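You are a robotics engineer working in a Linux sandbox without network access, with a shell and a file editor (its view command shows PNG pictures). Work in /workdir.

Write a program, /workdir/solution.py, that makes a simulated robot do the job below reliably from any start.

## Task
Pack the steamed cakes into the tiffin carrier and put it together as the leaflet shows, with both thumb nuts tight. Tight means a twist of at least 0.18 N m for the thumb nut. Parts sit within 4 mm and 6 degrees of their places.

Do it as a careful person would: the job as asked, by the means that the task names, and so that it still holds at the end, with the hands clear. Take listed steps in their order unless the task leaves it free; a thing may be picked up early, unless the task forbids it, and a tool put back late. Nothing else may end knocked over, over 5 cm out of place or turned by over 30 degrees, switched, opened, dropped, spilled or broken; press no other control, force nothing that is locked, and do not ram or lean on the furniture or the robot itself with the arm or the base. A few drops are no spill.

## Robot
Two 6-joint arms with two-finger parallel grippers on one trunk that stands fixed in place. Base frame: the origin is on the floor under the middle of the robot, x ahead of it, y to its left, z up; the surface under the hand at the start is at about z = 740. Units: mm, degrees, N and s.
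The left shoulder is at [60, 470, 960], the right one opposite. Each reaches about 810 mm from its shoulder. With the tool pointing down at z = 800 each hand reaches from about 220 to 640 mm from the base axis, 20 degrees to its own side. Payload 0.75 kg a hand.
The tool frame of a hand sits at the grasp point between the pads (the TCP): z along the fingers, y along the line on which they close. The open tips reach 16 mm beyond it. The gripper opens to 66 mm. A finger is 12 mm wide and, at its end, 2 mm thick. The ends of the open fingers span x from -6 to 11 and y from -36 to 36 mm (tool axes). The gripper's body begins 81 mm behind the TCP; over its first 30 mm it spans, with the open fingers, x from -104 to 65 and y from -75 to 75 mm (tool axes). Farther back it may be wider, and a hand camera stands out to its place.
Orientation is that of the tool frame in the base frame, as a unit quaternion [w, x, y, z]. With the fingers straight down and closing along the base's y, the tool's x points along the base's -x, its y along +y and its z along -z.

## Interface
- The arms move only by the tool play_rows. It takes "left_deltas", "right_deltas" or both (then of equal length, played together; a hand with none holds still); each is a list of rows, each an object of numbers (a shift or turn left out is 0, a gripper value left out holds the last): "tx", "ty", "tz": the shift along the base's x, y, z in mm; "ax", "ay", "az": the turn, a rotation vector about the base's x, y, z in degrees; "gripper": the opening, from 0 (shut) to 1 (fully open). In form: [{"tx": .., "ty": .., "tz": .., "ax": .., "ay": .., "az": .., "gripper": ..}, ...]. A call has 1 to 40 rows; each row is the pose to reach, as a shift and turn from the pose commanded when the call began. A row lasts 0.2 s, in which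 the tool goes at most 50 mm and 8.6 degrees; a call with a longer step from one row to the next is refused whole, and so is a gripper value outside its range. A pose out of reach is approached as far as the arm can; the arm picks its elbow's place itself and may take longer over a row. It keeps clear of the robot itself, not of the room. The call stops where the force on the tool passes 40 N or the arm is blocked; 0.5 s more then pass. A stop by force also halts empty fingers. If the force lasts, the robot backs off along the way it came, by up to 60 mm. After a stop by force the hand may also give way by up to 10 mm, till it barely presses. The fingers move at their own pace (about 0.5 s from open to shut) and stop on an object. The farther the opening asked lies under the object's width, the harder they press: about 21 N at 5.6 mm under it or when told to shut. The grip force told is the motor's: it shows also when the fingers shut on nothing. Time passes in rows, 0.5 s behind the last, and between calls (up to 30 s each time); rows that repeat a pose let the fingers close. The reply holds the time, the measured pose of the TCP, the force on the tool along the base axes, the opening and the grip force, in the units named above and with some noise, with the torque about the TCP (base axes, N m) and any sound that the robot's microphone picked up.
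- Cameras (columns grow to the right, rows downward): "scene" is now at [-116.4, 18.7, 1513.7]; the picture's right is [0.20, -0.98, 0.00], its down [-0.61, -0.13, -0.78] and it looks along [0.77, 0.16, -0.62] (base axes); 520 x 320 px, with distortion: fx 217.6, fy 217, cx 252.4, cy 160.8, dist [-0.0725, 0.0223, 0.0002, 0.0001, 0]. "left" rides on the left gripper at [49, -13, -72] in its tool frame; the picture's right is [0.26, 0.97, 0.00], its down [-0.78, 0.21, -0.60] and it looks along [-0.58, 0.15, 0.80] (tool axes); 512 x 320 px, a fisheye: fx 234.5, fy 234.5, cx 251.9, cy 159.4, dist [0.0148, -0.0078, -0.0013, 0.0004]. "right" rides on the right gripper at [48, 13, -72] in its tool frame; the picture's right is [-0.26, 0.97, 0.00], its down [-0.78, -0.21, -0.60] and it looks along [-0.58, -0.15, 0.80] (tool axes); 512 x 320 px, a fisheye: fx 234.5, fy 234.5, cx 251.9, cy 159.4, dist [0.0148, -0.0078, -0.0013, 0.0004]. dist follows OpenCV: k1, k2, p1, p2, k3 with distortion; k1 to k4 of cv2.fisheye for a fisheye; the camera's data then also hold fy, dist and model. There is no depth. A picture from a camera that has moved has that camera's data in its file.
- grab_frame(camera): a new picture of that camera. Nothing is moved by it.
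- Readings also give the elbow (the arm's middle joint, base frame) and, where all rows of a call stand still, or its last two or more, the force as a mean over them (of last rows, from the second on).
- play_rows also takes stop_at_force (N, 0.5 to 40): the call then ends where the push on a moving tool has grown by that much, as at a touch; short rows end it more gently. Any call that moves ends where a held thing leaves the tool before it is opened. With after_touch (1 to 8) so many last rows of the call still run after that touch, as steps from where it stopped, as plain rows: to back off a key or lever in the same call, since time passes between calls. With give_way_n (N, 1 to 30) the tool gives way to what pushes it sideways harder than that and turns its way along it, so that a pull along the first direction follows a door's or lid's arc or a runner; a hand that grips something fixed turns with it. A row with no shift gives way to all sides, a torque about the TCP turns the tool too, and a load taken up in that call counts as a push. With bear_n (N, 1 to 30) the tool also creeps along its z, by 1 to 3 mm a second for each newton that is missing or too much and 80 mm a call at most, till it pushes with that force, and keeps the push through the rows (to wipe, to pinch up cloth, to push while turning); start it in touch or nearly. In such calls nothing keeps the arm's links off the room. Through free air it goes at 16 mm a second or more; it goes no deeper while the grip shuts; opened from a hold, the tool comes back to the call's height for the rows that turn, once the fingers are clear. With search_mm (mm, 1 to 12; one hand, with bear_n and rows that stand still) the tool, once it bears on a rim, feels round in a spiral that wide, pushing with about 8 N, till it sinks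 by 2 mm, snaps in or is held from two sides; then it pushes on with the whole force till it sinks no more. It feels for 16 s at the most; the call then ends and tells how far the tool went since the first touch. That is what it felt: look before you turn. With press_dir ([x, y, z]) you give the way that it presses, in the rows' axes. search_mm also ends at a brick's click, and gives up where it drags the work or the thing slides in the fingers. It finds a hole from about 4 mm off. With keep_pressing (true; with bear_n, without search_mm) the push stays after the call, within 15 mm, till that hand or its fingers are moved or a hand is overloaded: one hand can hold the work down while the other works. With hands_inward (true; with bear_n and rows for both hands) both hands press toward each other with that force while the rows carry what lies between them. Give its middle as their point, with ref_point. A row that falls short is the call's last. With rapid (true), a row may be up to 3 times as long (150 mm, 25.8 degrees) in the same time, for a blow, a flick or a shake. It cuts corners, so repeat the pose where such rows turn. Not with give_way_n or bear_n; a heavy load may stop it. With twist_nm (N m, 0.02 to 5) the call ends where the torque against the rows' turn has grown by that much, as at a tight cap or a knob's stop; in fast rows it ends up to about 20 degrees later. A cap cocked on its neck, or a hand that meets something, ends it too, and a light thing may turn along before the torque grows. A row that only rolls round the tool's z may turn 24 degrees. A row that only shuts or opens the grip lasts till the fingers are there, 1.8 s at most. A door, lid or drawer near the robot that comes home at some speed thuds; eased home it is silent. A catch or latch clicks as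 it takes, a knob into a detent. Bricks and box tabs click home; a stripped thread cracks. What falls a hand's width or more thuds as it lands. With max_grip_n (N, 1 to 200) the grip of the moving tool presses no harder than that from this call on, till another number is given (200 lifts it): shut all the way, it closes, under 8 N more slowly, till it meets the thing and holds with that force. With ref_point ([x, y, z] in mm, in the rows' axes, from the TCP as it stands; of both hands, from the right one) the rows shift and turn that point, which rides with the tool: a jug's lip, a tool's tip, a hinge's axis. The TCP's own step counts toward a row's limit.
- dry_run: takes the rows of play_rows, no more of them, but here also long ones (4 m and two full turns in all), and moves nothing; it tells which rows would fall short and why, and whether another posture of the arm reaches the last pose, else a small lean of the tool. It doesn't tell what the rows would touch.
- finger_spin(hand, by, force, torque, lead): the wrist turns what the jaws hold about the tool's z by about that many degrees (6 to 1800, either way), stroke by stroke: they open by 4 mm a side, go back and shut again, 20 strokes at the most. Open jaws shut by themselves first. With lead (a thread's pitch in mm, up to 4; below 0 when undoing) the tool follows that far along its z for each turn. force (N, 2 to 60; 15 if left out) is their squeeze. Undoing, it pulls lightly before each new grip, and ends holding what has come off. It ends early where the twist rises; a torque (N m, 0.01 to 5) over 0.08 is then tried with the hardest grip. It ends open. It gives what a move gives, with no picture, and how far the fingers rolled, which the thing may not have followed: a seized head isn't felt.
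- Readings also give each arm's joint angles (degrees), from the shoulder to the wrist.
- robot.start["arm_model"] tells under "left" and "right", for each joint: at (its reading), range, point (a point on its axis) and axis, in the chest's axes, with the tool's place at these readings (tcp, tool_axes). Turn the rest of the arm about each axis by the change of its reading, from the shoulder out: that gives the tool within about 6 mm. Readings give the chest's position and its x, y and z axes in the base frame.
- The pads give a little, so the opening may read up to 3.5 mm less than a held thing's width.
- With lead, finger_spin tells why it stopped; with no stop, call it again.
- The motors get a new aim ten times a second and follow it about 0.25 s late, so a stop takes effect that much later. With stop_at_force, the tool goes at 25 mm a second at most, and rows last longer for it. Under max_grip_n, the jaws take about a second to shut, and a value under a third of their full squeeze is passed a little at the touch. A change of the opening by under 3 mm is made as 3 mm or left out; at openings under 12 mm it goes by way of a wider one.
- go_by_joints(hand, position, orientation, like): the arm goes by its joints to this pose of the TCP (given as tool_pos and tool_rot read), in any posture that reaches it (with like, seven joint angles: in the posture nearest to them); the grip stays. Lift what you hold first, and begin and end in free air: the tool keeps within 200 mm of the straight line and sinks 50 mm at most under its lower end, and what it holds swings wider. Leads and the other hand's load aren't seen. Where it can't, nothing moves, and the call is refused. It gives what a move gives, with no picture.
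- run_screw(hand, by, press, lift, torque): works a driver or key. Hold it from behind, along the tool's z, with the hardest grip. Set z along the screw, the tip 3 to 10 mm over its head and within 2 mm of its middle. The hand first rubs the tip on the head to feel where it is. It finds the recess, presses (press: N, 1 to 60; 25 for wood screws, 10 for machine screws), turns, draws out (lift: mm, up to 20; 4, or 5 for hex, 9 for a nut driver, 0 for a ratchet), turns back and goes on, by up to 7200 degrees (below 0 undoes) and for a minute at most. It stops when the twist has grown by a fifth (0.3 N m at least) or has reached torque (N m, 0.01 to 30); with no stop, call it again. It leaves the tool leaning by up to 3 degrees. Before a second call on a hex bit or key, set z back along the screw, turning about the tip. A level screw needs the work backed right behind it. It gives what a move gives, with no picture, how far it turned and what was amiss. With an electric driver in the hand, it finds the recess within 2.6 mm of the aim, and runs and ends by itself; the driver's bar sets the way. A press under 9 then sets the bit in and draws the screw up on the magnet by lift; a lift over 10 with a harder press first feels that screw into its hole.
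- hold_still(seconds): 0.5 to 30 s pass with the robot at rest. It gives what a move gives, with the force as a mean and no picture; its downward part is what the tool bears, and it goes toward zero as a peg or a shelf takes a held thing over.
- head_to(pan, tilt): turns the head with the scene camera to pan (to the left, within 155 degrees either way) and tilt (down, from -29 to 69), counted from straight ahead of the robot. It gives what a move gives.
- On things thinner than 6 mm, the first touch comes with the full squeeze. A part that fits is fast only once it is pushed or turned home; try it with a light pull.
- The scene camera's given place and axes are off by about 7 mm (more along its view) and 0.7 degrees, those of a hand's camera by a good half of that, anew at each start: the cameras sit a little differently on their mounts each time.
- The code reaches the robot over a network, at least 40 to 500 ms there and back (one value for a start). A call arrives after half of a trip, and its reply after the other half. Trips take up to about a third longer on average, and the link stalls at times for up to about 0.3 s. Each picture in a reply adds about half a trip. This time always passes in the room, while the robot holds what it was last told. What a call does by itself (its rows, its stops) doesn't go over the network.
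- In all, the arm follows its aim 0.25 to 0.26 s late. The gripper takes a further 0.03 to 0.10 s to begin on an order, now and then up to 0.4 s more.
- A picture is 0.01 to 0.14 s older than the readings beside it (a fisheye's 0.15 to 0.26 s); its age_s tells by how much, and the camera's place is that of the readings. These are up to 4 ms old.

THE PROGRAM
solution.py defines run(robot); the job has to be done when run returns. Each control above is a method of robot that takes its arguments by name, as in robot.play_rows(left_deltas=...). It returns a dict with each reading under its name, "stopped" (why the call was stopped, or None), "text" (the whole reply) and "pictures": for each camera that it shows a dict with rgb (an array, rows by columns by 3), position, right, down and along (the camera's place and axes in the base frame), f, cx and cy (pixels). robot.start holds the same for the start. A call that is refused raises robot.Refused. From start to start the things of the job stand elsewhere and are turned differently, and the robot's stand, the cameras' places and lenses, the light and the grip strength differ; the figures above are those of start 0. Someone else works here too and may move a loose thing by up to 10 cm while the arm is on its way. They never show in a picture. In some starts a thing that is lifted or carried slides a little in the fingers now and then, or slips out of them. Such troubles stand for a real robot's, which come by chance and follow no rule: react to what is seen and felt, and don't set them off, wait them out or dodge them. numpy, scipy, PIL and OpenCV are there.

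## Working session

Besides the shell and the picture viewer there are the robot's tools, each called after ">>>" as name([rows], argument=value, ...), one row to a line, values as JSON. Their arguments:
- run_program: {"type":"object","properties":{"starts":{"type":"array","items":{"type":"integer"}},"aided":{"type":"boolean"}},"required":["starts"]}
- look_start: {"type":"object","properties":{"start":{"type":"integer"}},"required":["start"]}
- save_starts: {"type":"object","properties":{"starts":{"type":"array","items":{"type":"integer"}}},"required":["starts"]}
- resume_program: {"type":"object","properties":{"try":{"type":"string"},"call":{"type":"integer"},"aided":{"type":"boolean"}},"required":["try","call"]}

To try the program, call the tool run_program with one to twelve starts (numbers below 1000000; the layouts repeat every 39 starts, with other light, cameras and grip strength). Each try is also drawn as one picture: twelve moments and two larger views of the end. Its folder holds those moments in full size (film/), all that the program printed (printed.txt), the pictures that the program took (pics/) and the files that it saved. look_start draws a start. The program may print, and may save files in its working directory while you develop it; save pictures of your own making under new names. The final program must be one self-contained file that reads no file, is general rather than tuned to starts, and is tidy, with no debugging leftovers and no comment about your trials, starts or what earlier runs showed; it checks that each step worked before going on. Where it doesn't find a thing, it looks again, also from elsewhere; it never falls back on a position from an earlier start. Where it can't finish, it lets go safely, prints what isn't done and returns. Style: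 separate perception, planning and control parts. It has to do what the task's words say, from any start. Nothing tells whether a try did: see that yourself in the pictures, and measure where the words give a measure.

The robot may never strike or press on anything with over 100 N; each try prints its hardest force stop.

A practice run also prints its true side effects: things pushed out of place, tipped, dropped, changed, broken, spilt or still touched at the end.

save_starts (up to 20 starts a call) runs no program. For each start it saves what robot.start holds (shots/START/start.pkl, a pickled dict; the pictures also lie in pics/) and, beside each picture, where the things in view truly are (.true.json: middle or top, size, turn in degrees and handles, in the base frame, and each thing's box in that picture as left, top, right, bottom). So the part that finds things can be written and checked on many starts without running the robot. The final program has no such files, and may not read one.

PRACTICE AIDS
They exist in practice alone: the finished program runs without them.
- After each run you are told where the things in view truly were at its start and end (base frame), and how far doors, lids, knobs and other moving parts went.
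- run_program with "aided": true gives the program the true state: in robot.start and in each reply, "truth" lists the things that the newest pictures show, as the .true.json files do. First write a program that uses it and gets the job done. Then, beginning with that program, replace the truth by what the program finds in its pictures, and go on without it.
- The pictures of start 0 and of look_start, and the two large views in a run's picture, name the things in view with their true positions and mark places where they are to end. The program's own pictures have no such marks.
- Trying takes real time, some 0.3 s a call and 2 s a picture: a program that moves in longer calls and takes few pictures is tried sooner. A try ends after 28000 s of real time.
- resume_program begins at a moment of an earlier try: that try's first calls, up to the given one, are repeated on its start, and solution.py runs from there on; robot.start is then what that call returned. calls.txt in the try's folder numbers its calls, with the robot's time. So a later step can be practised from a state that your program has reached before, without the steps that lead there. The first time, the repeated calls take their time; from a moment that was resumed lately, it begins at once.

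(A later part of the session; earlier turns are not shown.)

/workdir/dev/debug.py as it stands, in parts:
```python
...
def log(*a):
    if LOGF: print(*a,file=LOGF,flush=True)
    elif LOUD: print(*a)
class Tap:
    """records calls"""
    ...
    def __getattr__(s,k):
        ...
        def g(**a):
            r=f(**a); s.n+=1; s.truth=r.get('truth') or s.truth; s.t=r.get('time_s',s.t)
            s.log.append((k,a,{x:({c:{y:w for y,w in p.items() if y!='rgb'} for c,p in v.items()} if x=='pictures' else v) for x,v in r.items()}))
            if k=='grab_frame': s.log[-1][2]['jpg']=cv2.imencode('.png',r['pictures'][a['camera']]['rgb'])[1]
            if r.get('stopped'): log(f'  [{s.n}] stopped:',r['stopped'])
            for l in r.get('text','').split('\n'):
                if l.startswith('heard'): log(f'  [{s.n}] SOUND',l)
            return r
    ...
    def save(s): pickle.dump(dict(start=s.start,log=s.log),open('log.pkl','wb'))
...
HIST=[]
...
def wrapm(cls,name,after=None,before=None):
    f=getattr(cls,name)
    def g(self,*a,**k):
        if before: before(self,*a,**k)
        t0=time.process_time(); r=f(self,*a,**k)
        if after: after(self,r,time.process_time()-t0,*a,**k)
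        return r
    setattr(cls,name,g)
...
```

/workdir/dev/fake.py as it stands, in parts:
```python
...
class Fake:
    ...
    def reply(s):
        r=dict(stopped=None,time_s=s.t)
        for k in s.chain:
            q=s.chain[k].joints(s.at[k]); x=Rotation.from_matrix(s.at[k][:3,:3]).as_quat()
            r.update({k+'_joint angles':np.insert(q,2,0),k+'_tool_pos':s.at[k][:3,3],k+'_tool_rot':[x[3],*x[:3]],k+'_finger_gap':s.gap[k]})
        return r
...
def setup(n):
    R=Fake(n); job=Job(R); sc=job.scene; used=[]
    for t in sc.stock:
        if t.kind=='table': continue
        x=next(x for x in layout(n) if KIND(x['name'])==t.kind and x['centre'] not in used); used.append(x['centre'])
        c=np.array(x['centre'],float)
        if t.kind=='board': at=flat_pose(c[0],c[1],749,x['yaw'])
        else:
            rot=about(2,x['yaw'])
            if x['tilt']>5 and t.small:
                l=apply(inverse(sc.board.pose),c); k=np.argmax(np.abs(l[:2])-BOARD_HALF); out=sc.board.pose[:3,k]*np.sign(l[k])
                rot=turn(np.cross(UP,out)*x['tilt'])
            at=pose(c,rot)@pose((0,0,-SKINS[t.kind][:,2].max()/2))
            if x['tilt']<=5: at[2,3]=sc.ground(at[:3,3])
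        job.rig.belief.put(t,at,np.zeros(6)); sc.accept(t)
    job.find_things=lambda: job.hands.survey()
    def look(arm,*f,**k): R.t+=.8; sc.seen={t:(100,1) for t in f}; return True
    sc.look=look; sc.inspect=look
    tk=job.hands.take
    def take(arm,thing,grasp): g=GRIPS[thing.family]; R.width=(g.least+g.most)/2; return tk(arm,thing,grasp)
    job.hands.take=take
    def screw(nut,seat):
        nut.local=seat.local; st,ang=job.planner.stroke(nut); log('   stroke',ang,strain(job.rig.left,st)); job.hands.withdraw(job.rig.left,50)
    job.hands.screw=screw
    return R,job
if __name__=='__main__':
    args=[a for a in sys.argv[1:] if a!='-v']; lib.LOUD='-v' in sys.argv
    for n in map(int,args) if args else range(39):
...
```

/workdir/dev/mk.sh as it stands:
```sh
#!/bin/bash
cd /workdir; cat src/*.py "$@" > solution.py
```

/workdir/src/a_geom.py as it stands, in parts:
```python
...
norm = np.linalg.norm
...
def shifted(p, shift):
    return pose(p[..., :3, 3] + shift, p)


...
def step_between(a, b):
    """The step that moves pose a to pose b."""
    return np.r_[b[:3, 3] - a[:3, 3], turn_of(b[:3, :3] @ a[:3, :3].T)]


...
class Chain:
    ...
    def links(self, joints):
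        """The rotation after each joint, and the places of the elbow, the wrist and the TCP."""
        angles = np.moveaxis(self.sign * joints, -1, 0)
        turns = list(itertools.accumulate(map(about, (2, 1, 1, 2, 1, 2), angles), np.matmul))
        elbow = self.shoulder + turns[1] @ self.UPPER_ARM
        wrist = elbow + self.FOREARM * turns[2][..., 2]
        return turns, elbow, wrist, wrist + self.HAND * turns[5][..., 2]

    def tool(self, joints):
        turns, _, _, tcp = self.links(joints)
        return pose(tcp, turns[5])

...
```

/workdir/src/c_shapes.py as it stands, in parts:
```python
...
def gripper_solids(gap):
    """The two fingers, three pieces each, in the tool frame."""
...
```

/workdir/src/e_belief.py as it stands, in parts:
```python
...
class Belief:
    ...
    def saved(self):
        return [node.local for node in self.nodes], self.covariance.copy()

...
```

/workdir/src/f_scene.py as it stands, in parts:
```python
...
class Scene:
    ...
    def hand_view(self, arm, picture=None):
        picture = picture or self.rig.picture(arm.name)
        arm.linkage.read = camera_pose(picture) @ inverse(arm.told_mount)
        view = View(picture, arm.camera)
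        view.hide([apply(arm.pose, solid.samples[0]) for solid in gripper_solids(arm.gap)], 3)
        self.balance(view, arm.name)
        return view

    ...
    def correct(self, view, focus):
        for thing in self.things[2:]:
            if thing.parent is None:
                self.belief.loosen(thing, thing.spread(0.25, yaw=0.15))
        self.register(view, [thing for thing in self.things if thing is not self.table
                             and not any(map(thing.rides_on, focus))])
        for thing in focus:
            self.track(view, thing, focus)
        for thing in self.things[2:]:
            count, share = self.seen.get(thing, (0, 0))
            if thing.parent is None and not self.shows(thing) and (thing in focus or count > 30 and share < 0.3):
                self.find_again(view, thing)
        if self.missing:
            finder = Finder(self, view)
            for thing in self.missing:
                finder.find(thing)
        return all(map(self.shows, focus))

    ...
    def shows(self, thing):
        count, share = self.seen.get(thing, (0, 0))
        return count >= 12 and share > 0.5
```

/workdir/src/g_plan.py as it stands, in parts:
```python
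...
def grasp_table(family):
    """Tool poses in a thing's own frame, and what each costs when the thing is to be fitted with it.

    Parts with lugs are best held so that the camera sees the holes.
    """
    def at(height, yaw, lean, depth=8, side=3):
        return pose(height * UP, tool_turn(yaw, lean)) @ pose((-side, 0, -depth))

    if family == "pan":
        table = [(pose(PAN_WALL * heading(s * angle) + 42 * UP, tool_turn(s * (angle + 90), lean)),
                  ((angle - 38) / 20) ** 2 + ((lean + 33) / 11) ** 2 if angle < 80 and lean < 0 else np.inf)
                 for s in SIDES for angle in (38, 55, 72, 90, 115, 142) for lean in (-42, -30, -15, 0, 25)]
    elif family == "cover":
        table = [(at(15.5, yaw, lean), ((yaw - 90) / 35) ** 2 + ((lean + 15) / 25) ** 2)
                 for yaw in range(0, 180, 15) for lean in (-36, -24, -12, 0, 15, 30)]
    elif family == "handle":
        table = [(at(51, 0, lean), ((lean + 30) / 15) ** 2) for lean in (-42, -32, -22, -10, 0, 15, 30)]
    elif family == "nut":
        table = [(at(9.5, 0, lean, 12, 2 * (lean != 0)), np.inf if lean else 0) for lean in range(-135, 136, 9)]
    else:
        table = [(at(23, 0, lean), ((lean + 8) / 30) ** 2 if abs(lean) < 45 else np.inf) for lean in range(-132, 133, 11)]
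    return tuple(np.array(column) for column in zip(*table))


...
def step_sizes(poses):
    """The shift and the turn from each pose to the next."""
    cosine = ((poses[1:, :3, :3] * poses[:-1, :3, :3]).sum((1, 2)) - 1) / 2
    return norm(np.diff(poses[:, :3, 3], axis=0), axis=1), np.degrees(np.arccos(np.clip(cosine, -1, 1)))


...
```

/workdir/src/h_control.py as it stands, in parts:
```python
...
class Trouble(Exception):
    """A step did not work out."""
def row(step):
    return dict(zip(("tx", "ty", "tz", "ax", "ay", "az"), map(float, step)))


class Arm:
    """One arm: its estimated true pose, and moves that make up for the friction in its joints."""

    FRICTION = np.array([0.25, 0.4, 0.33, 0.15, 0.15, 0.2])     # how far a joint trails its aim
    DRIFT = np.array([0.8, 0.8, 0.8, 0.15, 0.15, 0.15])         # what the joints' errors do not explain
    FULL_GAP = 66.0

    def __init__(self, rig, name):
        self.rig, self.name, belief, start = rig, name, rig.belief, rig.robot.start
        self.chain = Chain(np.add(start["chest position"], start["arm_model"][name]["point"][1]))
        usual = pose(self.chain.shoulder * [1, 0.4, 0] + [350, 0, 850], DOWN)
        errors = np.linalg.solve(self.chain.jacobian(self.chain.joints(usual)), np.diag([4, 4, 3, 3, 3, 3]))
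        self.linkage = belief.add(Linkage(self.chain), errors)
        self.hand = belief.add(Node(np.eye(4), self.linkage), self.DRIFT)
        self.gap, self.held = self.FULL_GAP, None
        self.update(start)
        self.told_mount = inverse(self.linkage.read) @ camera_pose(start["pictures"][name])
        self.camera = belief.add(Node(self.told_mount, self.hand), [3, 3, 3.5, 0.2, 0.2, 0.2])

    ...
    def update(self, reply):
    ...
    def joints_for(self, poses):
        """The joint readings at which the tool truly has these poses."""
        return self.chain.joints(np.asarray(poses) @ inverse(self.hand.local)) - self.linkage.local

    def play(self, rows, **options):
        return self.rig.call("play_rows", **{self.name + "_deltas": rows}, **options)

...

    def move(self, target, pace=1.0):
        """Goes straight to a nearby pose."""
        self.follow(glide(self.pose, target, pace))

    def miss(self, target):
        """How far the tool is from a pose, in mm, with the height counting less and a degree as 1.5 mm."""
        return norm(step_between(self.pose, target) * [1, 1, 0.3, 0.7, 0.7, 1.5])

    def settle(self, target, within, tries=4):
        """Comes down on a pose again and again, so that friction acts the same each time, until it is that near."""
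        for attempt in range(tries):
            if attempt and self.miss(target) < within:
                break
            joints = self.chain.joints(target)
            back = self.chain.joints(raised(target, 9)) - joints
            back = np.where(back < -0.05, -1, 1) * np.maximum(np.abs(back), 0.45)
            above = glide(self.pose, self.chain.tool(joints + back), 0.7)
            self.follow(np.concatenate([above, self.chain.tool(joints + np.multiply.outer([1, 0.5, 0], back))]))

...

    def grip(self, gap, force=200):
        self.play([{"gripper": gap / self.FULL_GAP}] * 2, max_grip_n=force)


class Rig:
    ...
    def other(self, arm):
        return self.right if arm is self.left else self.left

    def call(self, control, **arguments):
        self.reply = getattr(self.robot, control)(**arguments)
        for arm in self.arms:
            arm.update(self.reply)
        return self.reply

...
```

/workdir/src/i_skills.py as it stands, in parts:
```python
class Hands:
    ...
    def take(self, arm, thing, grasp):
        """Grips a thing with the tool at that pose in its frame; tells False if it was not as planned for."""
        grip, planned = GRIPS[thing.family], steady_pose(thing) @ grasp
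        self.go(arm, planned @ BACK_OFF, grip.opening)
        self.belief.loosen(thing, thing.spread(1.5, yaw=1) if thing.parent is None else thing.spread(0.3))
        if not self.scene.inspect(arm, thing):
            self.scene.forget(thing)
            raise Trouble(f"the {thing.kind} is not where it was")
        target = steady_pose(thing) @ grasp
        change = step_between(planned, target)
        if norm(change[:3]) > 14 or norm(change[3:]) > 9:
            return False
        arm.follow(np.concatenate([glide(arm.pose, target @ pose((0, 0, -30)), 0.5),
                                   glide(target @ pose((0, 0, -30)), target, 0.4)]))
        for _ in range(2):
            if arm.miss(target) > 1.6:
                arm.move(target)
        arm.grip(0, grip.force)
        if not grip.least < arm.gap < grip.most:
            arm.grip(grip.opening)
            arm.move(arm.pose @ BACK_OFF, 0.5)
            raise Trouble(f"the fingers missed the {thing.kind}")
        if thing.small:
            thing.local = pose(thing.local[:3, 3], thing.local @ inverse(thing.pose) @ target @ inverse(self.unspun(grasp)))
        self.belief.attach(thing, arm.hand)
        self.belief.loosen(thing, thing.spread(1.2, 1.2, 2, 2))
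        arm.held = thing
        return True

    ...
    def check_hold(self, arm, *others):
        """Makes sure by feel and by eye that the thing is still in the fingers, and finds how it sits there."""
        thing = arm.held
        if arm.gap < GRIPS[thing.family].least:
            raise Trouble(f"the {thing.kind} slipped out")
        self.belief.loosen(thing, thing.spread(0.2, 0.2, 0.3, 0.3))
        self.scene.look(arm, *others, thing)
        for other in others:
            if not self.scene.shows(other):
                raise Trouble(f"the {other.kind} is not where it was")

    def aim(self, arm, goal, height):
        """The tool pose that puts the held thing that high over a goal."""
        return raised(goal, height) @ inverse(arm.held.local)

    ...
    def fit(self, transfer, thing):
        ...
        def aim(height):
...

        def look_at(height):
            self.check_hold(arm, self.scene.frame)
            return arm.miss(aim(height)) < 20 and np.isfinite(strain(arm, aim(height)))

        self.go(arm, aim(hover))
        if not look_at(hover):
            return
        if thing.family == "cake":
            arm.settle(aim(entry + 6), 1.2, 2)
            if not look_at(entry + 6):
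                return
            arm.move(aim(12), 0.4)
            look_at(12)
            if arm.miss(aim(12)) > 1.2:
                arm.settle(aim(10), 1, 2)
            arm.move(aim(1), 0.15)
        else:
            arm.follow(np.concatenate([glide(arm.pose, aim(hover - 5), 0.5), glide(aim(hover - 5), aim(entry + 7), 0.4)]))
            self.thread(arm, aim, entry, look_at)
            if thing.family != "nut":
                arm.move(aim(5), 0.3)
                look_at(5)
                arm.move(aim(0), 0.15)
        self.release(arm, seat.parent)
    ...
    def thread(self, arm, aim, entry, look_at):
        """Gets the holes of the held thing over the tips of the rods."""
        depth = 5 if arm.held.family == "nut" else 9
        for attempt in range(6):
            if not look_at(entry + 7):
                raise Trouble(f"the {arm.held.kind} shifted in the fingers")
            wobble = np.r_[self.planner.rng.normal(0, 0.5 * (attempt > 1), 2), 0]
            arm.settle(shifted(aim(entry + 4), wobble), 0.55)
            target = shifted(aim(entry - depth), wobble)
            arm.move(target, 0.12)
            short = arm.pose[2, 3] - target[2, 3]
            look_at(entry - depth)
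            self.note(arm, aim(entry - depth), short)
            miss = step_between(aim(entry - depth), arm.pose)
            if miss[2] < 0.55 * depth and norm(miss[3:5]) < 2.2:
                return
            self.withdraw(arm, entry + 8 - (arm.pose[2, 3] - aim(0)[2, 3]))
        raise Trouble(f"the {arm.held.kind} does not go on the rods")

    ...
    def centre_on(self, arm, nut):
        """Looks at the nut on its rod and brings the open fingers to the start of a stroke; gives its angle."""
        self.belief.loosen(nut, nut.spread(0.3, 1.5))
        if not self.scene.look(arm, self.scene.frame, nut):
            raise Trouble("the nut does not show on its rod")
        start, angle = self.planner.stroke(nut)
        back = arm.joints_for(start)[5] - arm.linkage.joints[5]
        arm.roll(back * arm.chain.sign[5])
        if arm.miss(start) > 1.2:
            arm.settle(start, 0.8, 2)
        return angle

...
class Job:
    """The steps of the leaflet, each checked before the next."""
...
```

View /workdir/v/a.png

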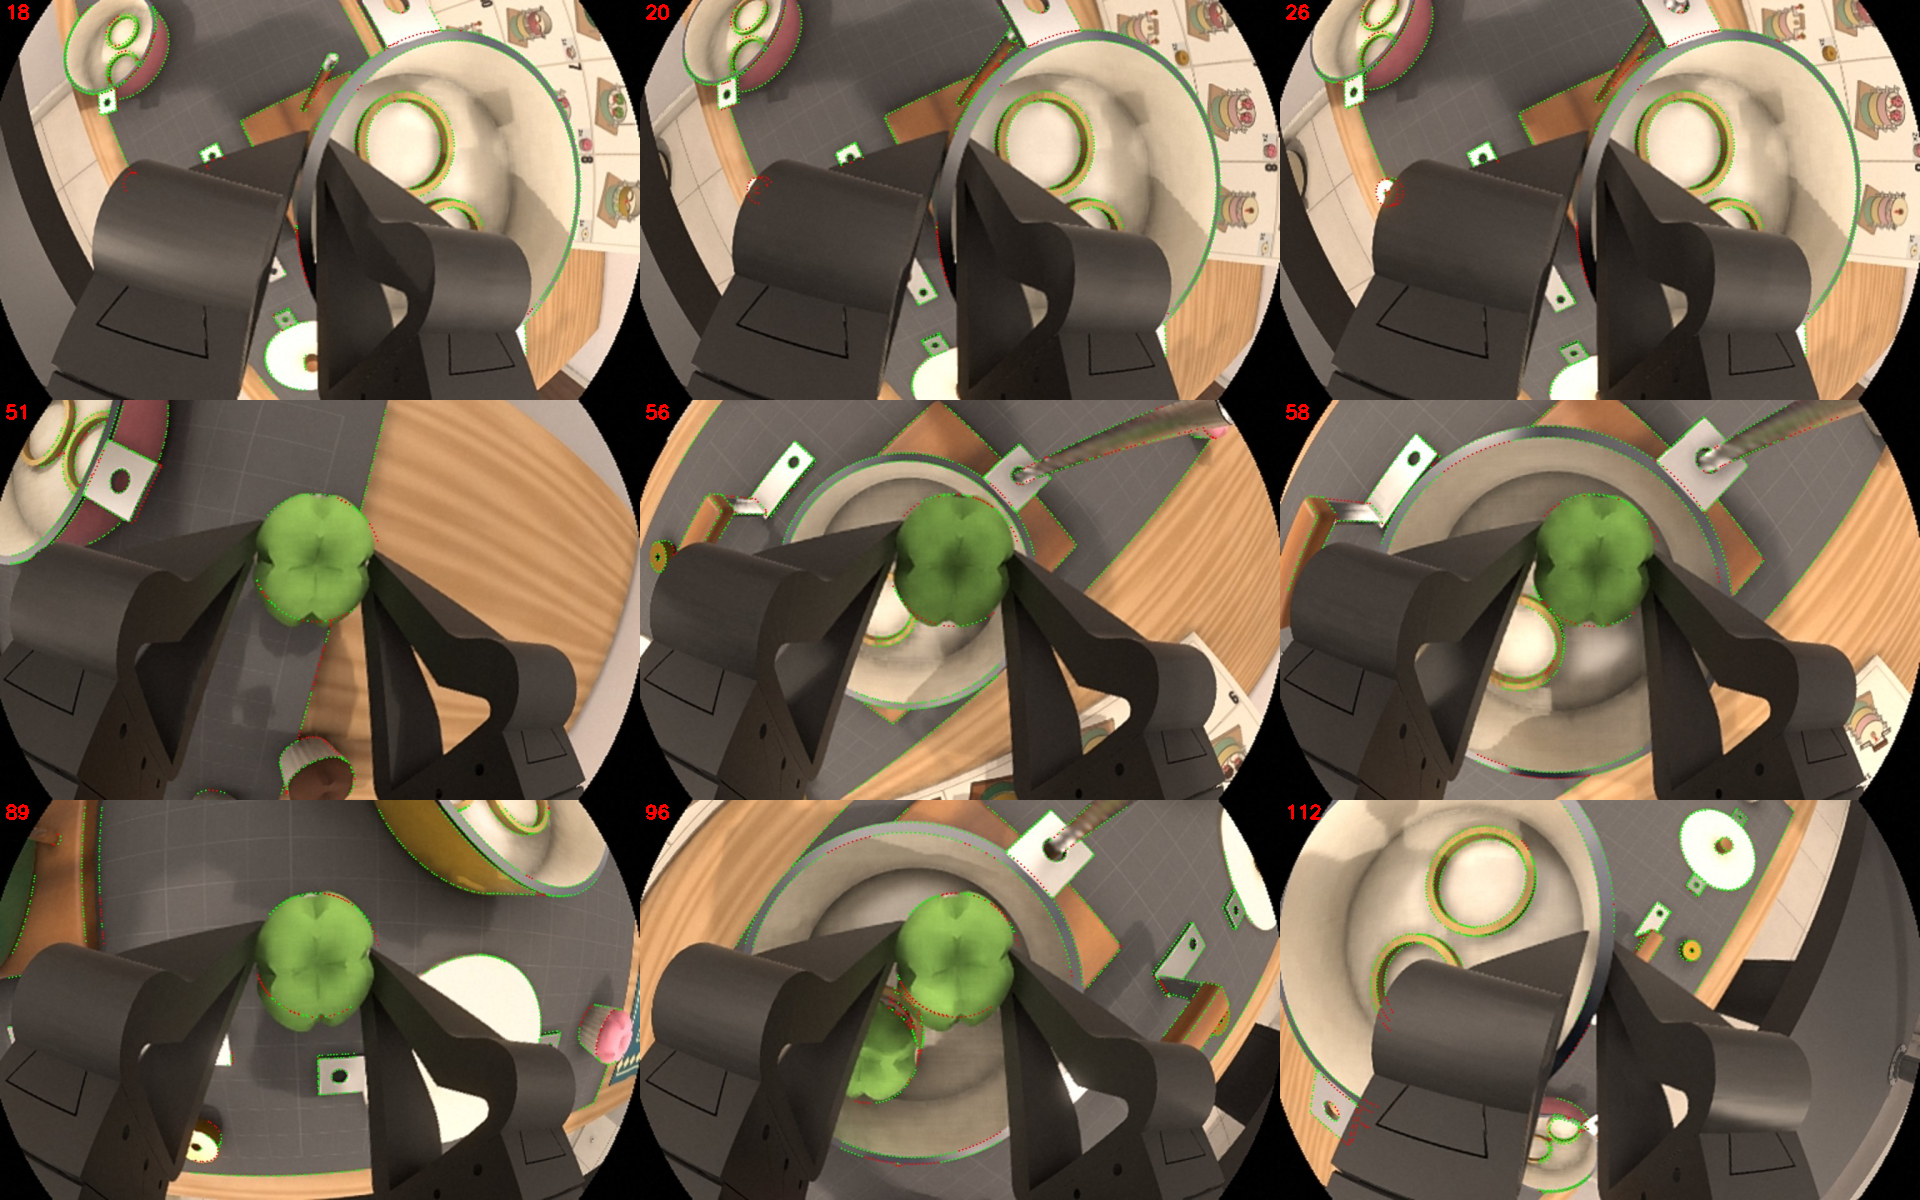

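```bash
cd /workdir && cp -r src old/src_v4 && python3 - <<'EOF'
import re
p='src/h_control.py'; s=open(p).read()
s=s.replace('''    """One arm: its estimated true pose, and moves that make up for the friction in its joints."""

    FRICTION = np.array([0.25, 0.4, 0.33, 0.15, 0.15, 0.2])     # how far a joint trails its aim
''','''    """One arm: its estimated true pose, and moves that make up for the sag and friction of its joints."""

    SOFTNESS = np.array([0.0, 0.174, 0.16, 0.96, 0.96, 0.0])    # how far each joint sags for the lever of the arm's weight
    FRICTION = np.array([0.25, 0.0, 0.12, 0.13, 0.15, 0.22])    # how far it trails its aim
    DRAG = np.array([0.0, 0.58, 0.42, 0.0, 0.0, 0.0])           # how much more, as a share of its sag
''')
s=s.replace('''        self.update(start)
        self.told_mount''','''        self.update(start)
        self.aim = self.linkage.joints      # where the joints would rest without friction
        self.told_mount''')
a=s.index('    def play(self'); b=s.index('    def move(self')
s=s[:a]+'''    def sag(self, joints):
        """How far the arm's weight bends each joint."""
        _, elbow, wrist, tcp = self.chain.links(joints[..., None, :] + np.vstack([np.zeros(6), 0.1 * np.eye(6)]))
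        height = (0.27 * elbow + 0.67 * wrist + 0.06 * tcp)[..., 2]
        return self.SOFTNESS * (height[..., :1] - height[..., 1:]) / 0.1

    def command(self, joints):
        """The pose to be commanded for the joints to rest at these readings."""
        return self.chain.tool(joints - self.sag(joints))

    def play(self, rows, **options):
        stopped = self.rig.call("play_rows", **{self.name + "_deltas": rows}, **options)["stopped"]
        if stopped:
            self.aim = self.linkage.joints
        return stopped

    def follow(self, poses, gap=None):
        """Goes through the poses, one a row, pushing each joint a little ahead the way it moves."""
        joints = np.vstack([self.linkage.joints, self.joints_for(poses)])
        friction = self.FRICTION + self.DRAG * np.abs(self.sag(joints))
        push = np.tile(self.aim - joints[0], (len(joints), 1))
        for k in range(1, len(joints)):
            push[k] = np.clip(push[k - 1] + 8 * (joints[k] - joints[k - 1]), -friction[k], friction[k])
        aims = np.vstack([joints + push, joints[-1] + push[-1], joints[-1]])
        commands = self.command(aims)
        origin, rows = commands[0], []
        for index in range(1, len(aims)):
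            step = step_between(origin, commands[index])
            rows.append(row(step) if gap is None else {**row(step), "gripper": gap / self.FULL_GAP})
            if len(rows) == 40 or norm(step[3:]) > 160 or index == len(aims) - 1:
                stopped = self.play(rows)
                if stopped:
                    raise Trouble(f"the {self.name} arm was stopped: {stopped}")
                self.aim, origin, rows = aims[index], commands[index], []
        self.aim = self.aim + 0.4 * (self.linkage.joints - self.aim)

'''+s[b:]
a=s.index('    def settle(self'); b=s.index('    def grip(self')
s=s[:a]+'''    def settle(self, target, within, tries=2):
        """Goes to a nearby pose, and corrects what is amiss until it is that near."""
        for _ in range(tries):
            if self.miss(target) > within:
                self.move(target, 0.4)

    def roll(self, angle, step=23, **options):
        """Turns the last joint alone; tells why it stopped early, if it did."""
        count = int(np.ceil(abs(angle) / step))
        for chunk in np.array_split(np.arange(count), int(max(abs(angle) // 165, count // 40)) + 1):
            axis = self.command(self.aim)[:3, 2] * angle / count
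            stopped = self.play([row(np.r_[0, 0, 0, axis * (k + 1)]) for k in range(len(chunk))], **options)
            if stopped:
                return stopped
            self.aim = np.r_[self.aim[:5], self.linkage.joints[5]]
        return None

'''+s[b:]
open(p,'w').write(s)

p='src/f_scene.py'; s=open(p).read()
s=s.replace('''        count, share = self.seen.get(thing, (0, 0))
        return count >= 12 and share > 0.5
''','''        """Whether the last picture bore the thing out; a squeezed cake fits its shape less well."""
        count, share = self.seen.get(thing, (0, 0))
        squeezed = thing.family == "cake" and any(arm.held is thing for arm in self.rig.arms)
        return count >= 12 and share > (0.3 if squeezed else 0.5)

    def belied(self, thing):
        """Whether the last picture should have shown the thing well, and did not."""
        count, share = self.seen.get(thing, (0, 0))
        return count > 30 and share < 0.3
''')
s=s.replace('''            count, share = self.seen.get(thing, (0, 0))
            if thing.parent is None and not self.shows(thing) and (thing in focus or count > 30 and share < 0.3):
''','''            if thing.parent is None and not self.shows(thing) and (thing in focus or self.belied(thing)):
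''')
s=s.replace("gripper_solids(arm.gap)], 3)","gripper_solids(arm.gap)], 4)")
open(p,'w').write(s)

p='src/i_skills.py'; s=open(p).read()
s=s.replace('''            if not self.scene.shows(other):
                raise Trouble(f"the {other.kind} is not where it was")''','''            if self.scene.belied(other):
                raise Trouble(f"the {other.kind} is not where it was")''')
s=s.replace('''        for _ in range(2):
            if arm.miss(target) > 1.6:
                arm.move(target)
''','''        arm.settle(target, 1.8)
''')
s=s.replace('''            arm.settle(aim(entry + 6), 1.2, 2)
''','''            arm.move(aim(entry + 6), 0.5)
''').replace('''            if arm.miss(aim(12)) > 1.2:
                arm.settle(aim(10), 1, 2)
''','''            arm.settle(aim(12), 1.5)
''').replace('''            arm.settle(shifted(aim(entry + 4), wobble), 0.55)
''','''            arm.settle(shifted(aim(entry + 5), wobble), 0.9)
''').replace('''        if arm.miss(start) > 1.2:
            arm.settle(start, 0.8, 2)
''','''        arm.settle(start, 1.2)
''')
open(p,'w').write(s)

p='src/g_plan.py'; s=open(p).read()
s=s.replace("((angle - 38) / 20) ** 2 + ((lean + 33) / 11) ** 2 if","((angle - 38) / 20) ** 2 + ((lean + 33) / 11) ** 2 + 9 * (s < 0) if")
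open(p,'w').write(s)
EOF
cat >> dev/full.py <<'EOF'
EOF
cat > dev/full.py <<'EOF'
_run=run
RESUME=globals().get('RESUME')
def snapshot(job):
    b=job.rig.belief; ix=lambda n:None if n is None else b.nodes.index(n)
    return dict(saved=b.saved(),parents=[ix(n.parent) for n in b.nodes],found=[(t.found,t.failures) for t in job.scene.stock],fitted=[ix(t) for t in job.fitted],gains=job.scene.gains,
      arms=[(a.aim,ix(a.held),a.told_mount,a.linkage.joints,a.linkage.read,a.gap,a.chain.shoulder) for a in job.rig.arms])
def restore(job,d):
    b=job.rig.belief; nd=lambda i:None if i is None else b.nodes[i]
    b.restore(d['saved']); job.fitted=[nd(i) for i in d['fitted']]; job.scene.gains=d['gains']
    for n,p in zip(b.nodes,d['parents']): n.parent=nd(p)
    for t,f in zip(job.scene.stock,d['found']): t.found,t.failures=f
    for a,x in zip(job.rig.arms,d['arms']): a.aim,h,a.told_mount,a.linkage.joints,a.linkage.read,a.gap,_=x; a.held=nd(h)
def run(robot):
    global LOGF
    import traceback,builtins,base64,zlib
    LOGF=open('log.txt','w'); R=Tap(robot); t0=time.time(); ck=None
    if RESUME:
        ck=pickle.loads(zlib.decompress(base64.b64decode(RESUME))); R.n=ck['n']; R.t=R.start['time_s']
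        R.start={**ck['start'],**{k:v for k,v in R.start.items() if k!='pictures'}}
    def both(*a): log('PRINT',*a); builtins.print(*a)
    globals()['print']=lambda *a,**k: builtins.print(*a,**k) if k else both(*a)
    st=Job.steps
    def mark(job,i):
        s={k:v for k,v in R.start.items() if k not in('truth','text')}; s['pictures']={c:{y:w for y,w in p.items() if y!='rgb'} for c,p in s['pictures'].items()}
        pickle.dump(dict(n=R.n,step=i,start=s,state=snapshot(job)),open(f'ck{R.n}.pkl','wb'))
    def steps(self):
        if ck: restore(self,ck['state'])
        if ck and 'experiment' in globals(): yield 'experiment',lambda:experiment(self,R); return
        for i,(w,f) in enumerate(st(self)):
            if not ck or i>=ck['step']: yield w,(lambda i=i,w=w,f=f:(log(f'== {w} [{R.n}] t={R.t:.0f}'),globals().update(MARK=lambda:mark(self,i)),mark(self,i),f()))
    Job.steps=steps
    for name in('fit','screw','tighten'): wrapm(Hands,name,before=lambda self,*a,name=name,**k:(log(f'  -- {name} [{R.n}]'),globals().get('MARK',int)()))
    try: _run(R)
    except Exception: print(traceback.format_exc()[-900:])
    finally: R.save(); print(f'robot {R.t:.0f}s real {time.time()-t0:.0f}s cpu {time.process_time():.0f}s calls {R.n}',*HIST)
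EOF
cat > dev/rs.sh <<'EOF'
#!/bin/bash
# rs.sh run_dir call [experiment.py] : builds a solution that resumes from a checkpoint
cd /workdir; python3 -c "
import base64,zlib
print('RESUME='+repr(base64.b64encode(zlib.compress(open('runs/$1/ck$2.pkl','rb').read()))))" > /tmp/resume.py
dev/mk.sh dev/debug.py /tmp/resume.py dev/full.py $3
EOF
chmod +x dev/rs.sh; cd dev; export OMP_NUM_THREADS=1; python3 fake.py 7 0 21; ./mk.sh dev/debug.py dev/full.py; head -20 ../runs/011_start7/calls.txt
```

```text
7 ok robot 668s cpu 8s haul(0,75,0) reach525 gc/r:9 yp/r:8 bc/r:8 pc/r:8
Trying again: step [  0.4   0.1 -51.1  -0.4   1.6   0. ]
Trying again: step [  0.2  -0.2 -54.6   1.5   0.8   0. ]
Trying again: step [-1.5  3.  53.2 -1.6 -0.9 -0.3]
Trying again: step [-1.5  3.  53.2 -1.6 -0.9 -0.3]
Trying again: step [-1.5  3.  53.2 -1.6 -0.9 -0.3]
Trying again: step [-1.5  3.  53.2 -1.6 -0.9 -0.3]
Trying again: step [-1.5  3.  53.2 -1.6 -0.9 -0.3]
Trying again: step [-1.5  3.  53.2 -1.6 -0.9 -0.3]
Trying again: step [-1.5  3.  53.2 -1.6 -0.9 -0.3]
Trying again: step [-1.5  3.  53.2 -1.6 -0.9 -0.3]
Trying again: step [-1.5  3.  53.2 -1.6 -0.9 -0.3]
Trying again: step [-1.5  3.  53.2 -1.6 -0.9 -0.3]
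Trying again: step [-1.5  3.  53.2 -1.6 -0.9 -0.3]
Trying again: step [-1.5  3.  53.2 -1.6 -0.9 -0.3]
Trying again: step [-1.5  3.  53.2 -1.6 -0.9 -0.3]
Trying again: step [-1.5  3.  53.2 -1.6 -0.9 -0.3]
Trying again: step [-1.5  3.  53.2 -1.6 -0.9 -0.3]
Trying again: step [-1.5  3.  53.2 -1.6 -0.9 -0.3]
Trying again: step [-1.5  3.  53.2 -1.6 -0.9 -0.3]
Trying again: step [-1.5  3.  53.2 -1.6 -0.9 -0.3]
Trying again: step [-1.5  3.  53.2 -1.6 -0.9 -0.3]
Trying again: step [-1.5  3.  53.2 -1.6 -0.9 -0.3]
Trying again: step [-1.5  3.  53.2 -1.6 -0.9 -0.3]
Trying again: step [-1.5  3.  53.2 -1.6 -0.9 -0.3]
0 FAIL put a pink cake in the pink pan: step [-1.5  3.  53.2 -1.6 -0.9 -0.3] robot 510s cpu 9s haul(15,210,0) reach527 gc/r:9 yp/r:10 bc/r:9
Trying again: step [  0.5  -0.6 -51.7   1.2   1.1  -0. ]
Trying again: step [  0.3  -0.3 -52.7   1.2   1.1  -0. ]
Trying again: step [  0.3  -0.3 -52.7   1.2   1.1  -0. ]
Trying again: step [  0.3  -0.3 -52.7   1.2   1.1  -0. ]
Trying again: step [  0.3  -0.3 -52.7   1.2   1.1  -0. ]
Trying again: step [  0.3  -0.3 -52.7   1.2   1.1  -0. ]
Trying again: step [  0.3  -0.3 -52.7   1.2   1.1  -0. ]
Trying again: step [  0.3  -0.3 -52.7   1.2   1.1  -0. ]
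Trying again: step [  0.3  -0.3 -52.7   1.2   1.1  -0. ]
Trying again: step [  0.3  -0.3 -52.7   1.2   1.1  -0. ]
Trying again: step [  0.3  -0.3 -52.7   1.2   1.1  -0. ]
Trying again: step [  0.3  -0.3 -52.7   1.2   1.1  -0. ]
Trying again: step [  0.3  -0.3 -52.7   1.2   1.1  -0. ]
Trying again: step [  0.3  -0.3 -52.7   1.2   1.1  -0. ]
Trying again: step [  0.3  -0.3 -52.7   1.2   1.1  -0. ]
Trying again: step [  0.3  -0.3 -52.7   1.2   1.1  -0. ]
Trying again: step [  0.3  -0.3 -52.7   1.2   1.1  -0. ]
Trying again: step [  0.3  -0.3 -52.7   1.2   1.1  -0. ]
Trying again: step [  0.3  -0.3 -52.7   1.2   1.1  -0. ]
Trying again: step [  0.3  -0.3 -52.7   1.2   1.1  -0. ]
Trying again: step [  0.3  -0.3 -52.7   1.2   1.1  -0. ]
Trying again: step [  0.3  -0.3 -52.7   1.2   1.1  -0. ]
Trying again: step [  0.3  -0.3 -52.7   1.2   1.1  -0. ]
21 FAIL put a brown cake in the yellow pan: step [  0.3  -0.3 -52.7   1.2   1.1  -0. ] robot 299s cpu 13s haul(0,45,0) reach526 gc/r:7 bc/r:7
1 11.0 s play_rows
2 11.1 s grab_frame
3 15.7 s play_rows
4 15.8 s grab_frame
5 18.9 s play_rows
6 19.1 s grab_frame
7 22.8 s play_rows
8 22.9 s grab_frame
9 29.3 s play_rows
10 32.3 s play_rows
11 32.4 s grab_frame
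12 35.0 s play_rows
13 36.2 s play_rows
14 37.4 s play_rows
15 39.3 s play_rows
16 39.4 s grab_frame
17 44.1 s play_rows
18 44.2 s grab_frame
19 47.0 s play_rows
20 47.1 s grab_frame
```

```bash
cd /workdir && python3 - <<'EOF'
p='src/h_control.py'; s=open(p).read()
s=s.replace('''        commands = self.command(aims)
''','''        shifts, turns = step_sizes(self.command(aims))
        parts = (np.maximum(shifts / 48, turns / 8.3) + 1).astype(int)
        aims = np.vstack([aims[0]] + [np.linspace(a, b, count + 1)[1:] for a, b, count in zip(aims, aims[1:], parts)])
        commands = self.command(aims)
''')
open(p,'w').write(s)
p='dev/fake.py'; s=open(p).read()
s=s.replace('''            q=s.chain[k].joints(s.at[k]); x=Rotation.from_matrix(s.at[k][:3,:3]).as_quat()
            r.update({k+'_joint angles':np.insert(q,2,0),k+'_tool_pos':s.at[k][:3,3],''','''            q=s.chain[k].joints(s.at[k]); q=q+s.arms[k].sag(q+s.arms[k].sag(q)); at=s.chain[k].tool(q); x=Rotation.from_matrix(at[:3,:3]).as_quat()
            r.update({k+'_joint angles':np.insert(q,2,0),k+'_tool_pos':at[:3,3],''')
s=s.replace("job=Job(R); sc=job.scene; used=[]","job=Job(R); sc=job.scene; used=[]; R.arms={a.name:a for a in job.rig.arms}; R.at={k:a.command(a.aim) for k,a in R.arms.items()}")
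s=s.replace("if __name__=='__main__':","if __name__=='__main__':\n    lib.print=lambda *a,**k: __import__('builtins').print(*a,**k) if lib.LOUD or k else None")
open(p,'w').write(s)
EOF
cd dev; export OMP_NUM_THREADS=1; python3 fake.py 7 0 21; ./mk.sh dev/debug.py dev/full.py
```

```text
7 ok robot 601s cpu 8s haul(0,75,0) reach525 gc/r:9 yp/r:8 bc/r:8 pc/r:8
0 ok robot 600s cpu 7s haul(15,210,0) reach527 gc/r:9 yp/r:10 bc/r:10
21 ok robot 531s cpu 7s haul(0,45,0) reach525 gc/r:7 bc/r:8
```

>>> run_program(starts=[7,21], aided=true)

```text
start 7: the program ran to its end; ended at 131 s after 65 calls; force stops 0; side effects: none; picture: runs/013_start7/film.png
truly, at the start (base frame, mm): tiffin frame middle [500.0, 185.0, 842.0], turned -90.0 degrees; green tiffin pan middle [525.0, 403.0, 774.0], turned -90.0 degrees; green steamed cake middle [376.0, 583.0, 768.0], turned 99.0 degrees; green steamed cake middle [460.0, -195.0, 768.0], turned 5.0 degrees; yellow tiffin pan middle [525.0, -33.0, 774.0], turned -90.0 degrees; brown steamed cake middle [506.0, 620.0, 764.0], turned -73.0 degrees; brown steamed cake middle [557.0, -169.0, 768.0], turned 27.0 degrees; pink tiffin pan middle [338.0, 438.0, 774.0], turned -107.0 degrees; pink steamed cake middle [575.0, 558.0, 768.0], turned -113.0 degrees; pink steamed cake middle [378.0, -169.0, 768.0], turned -55.0 degrees; tiffin cover middle [367.0, -33.0, 760.0], turned -90.0 degrees; carrying handle middle [387.0, 185.0, 778.0], turned -90.0 degrees; thumb nut middle [288.0, 278.0, 756.0], turned 120.0 degrees; thumb nut middle [328.0, 125.0, 756.0], turned -1.0 degrees; black work board middle [445.0, 185.0, 744.0], turned -90.0 degrees; prayer mat middle [470.0, -395.0, 742.0], its own corners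 [[292.0, -277.0, 741.0], [292.0, -516.0, 741.0], [649.0, -519.0, 741.0], [649.0, -271.0, 741.0]], 100% lying open
truly, at the end (base frame, mm): tiffin frame middle [499.0, 255.0, 842.0], turned -90.0 degrees; green tiffin pan middle [499.0, 255.0, 790.0], turned -90.0 degrees; green steamed cake middle [497.0, 283.0, 788.0], turned 40.0 degrees; green steamed cake middle [460.0, -195.0, 768.0], turned 5.0 degrees; yellow tiffin pan middle [525.0, -33.0, 774.0], turned -90.0 degrees; brown steamed cake middle [506.0, 620.0, 764.0], turned -73.0 degrees; brown steamed cake middle [557.0, -169.0, 768.0], turned 27.0 degrees; pink tiffin pan middle [338.0, 438.0, 774.0], turned -107.0 degrees; pink steamed cake middle [575.0, 558.0, 768.0], turned -113.0 degrees; pink steamed cake middle [378.0, -169.0, 768.0], turned -55.0 degrees; tiffin cover middle [367.0, -33.0, 760.0], turned -90.0 degrees; carrying handle middle [387.0, 185.0, 778.0], turned -90.0 degrees; thumb nut middle [288.0, 278.0, 756.0], turned 120.0 degrees; thumb nut middle [328.0, 125.0, 756.0], turned -1.0 degrees; prayer mat middle [470.0, -395.0, 742.0], its own corners [[292.0, -277.0, 741.0], [292.0, -516.0, 741.0], [649.0, -519.0, 741.0], [649.0, -271.0, 741.0]], 100% lying open; black work board middle [445.0, 185.0, 744.0], turned -90.0 degrees
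Trying again: the green cake does not sit right
Trying again: no hand can move the green cake
Trying again: no hand can move the green cake
Trying again: no hand can move the green cake
Trying again: no hand can move the green cake
Trying again: no hand can move the green cake
Trying again: no hand can move the green cake
Trying again: no hand can move the green cake
Trying again: no hand can move the green cake
Trying again: no hand can move the green cake
Trying again: no hand can move the green cake
Trying again: no hand can move the green cake
Trying again: no hand can move the green cake
Trying again: no hand can move the green cake
Trying again: no hand can move the green cake
Trying again: no hand can move the green cake
Trying again: no hand can move the green cake
Trying again: no hand can move the green cake
Trying again: no hand can move the green cake
Trying again: no hand can move the green cake
Trying again: no hand can move the green cake
Trying again: no hand can move the green cake
Stopped: no hand can move the green cake. Not done: put a green cake in the green pan; put a green cake in the green pan; put the yellow pan on the frame; put a brown cake in the yellow pan; put a brown cake in the yellow pan; put the pink pan on the frame; put a pink cake in the pink pan; put a pink cake in the pink pan; put the cover on; put the handle on; screw a thumb nut on tight; screw a thumb nut on tight.
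robot 131s real 198s cpu 26s calls 65 haul(0,75,-0) reach530 gc:13

start 21: the program ran to its end; ended at 740 s after 412 calls; force stops 0; side effects: none; picture: runs/013_start21/film.png
truly, at the start (base frame, mm): tiffin frame middle [549.0, 305.0, 842.0], turned -91.0 degrees; green tiffin pan middle [579.0, 522.0, 774.0], turned -91.0 degrees; green steamed cake middle [400.0, 707.0, 768.0], turned 64.0 degrees; green steamed cake middle [486.0, -59.0, 768.0], turned -91.0 degrees; yellow tiffin pan middle [569.0, 86.0, 774.0], turned -91.0 degrees; brown steamed cake middle [518.0, 713.0, 768.0], turned 54.0 degrees; brown steamed cake middle [569.0, -42.0, 768.0], turned -7.0 degrees; pink tiffin pan middle [372.0, 526.0, 774.0], turned 78.0 degrees; pink steamed cake middle [594.0, 702.0, 768.0], turned -41.0 degrees; pink steamed cake middle [344.0, -68.0, 768.0], turned -120.0 degrees; tiffin cover middle [388.0, 96.0, 760.0], turned -70.0 degrees; carrying handle middle [436.0, 307.0, 778.0], turned -91.0 degrees; thumb nut middle [358.0, 371.0, 756.0], turned 95.0 degrees; thumb nut middle [379.0, 242.0, 756.0], turned 164.0 degrees; black work board middle [494.0, 306.0, 744.0], turned -91.0 degrees
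truly, at the end (base frame, mm): tiffin frame middle [568.0, 360.0, 842.0], turned -101.0 degrees; green tiffin pan middle [568.0, 360.0, 790.0], turned -101.0 degrees; yellow tiffin pan middle [567.0, 361.0, 840.0], turned -101.0 degrees; pink tiffin pan middle [568.0, 361.0, 890.0], turned -101.0 degrees; tiffin cover middle [567.0, 361.0, 926.0], turned 79.0 degrees; carrying handle middle [567.0, 359.0, 948.0], turned 79.0 degrees; thumb nut middle [582.0, 434.0, 935.0], turned -50.0 degrees; thumb nut middle [379.0, 241.0, 756.0], turned 164.0 degrees; black work board middle [494.0, 306.0, 744.0], turned -91.0 degrees; prayer mat middle [520.0, -295.0, 742.0], its own corners [[342.0, -177.0, 741.0], [342.0, -416.0, 741.0], [699.0, -418.0, 741.0], [699.0, -171.0, 741.0]], 100% lying open
Trying again: the brown cake does not sit right
Trying again: the brown cake does not sit right
Trying again: the brown cake does not sit right
Trying again: the brown cake is not where it was
Trying again: the brown cake is not where it was
Trying again: the brown cake is not where it was
Trying again: the nut does not show on its rod
Trying again: the nut does not show on its rod
Trying again: the nut does not show on its rod
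Trying again: the nut does not show on its rod
Trying again: the nut does not show on its rod
Trying again: the nut does not show on its rod
Trying again: the nut does not show on its rod
Trying again: the nut does not show on its rod
Trying again: the nut does not show on its rod
Trying again: the nut does not show on its rod
Trying again: the nut does not show on its rod
Trying again: the nut does not show on its rod
Trying again: the nut does not show on its rod
Trying again: the nut does not show on its rod
Trying again: the nut does not show on its rod
Trying again: the nut does not show on its rod
Trying again: the nut does not show on its rod
Trying again: the nut does not show on its rod
Trying again: the nut does not show on its rod
Trying again: the nut does not show on its rod
Trying again: the nut does not show on its rod
Trying again: the nut does not show on its rod
Stopped: the nut does not show on its rod. Not done: screw a thumb nut on tight; screw a thumb nut on tight.
robot 740s real 1140s cpu 107s calls 412 haul(0,45,-0) reach528 gc/r:7 bc/r:9
```

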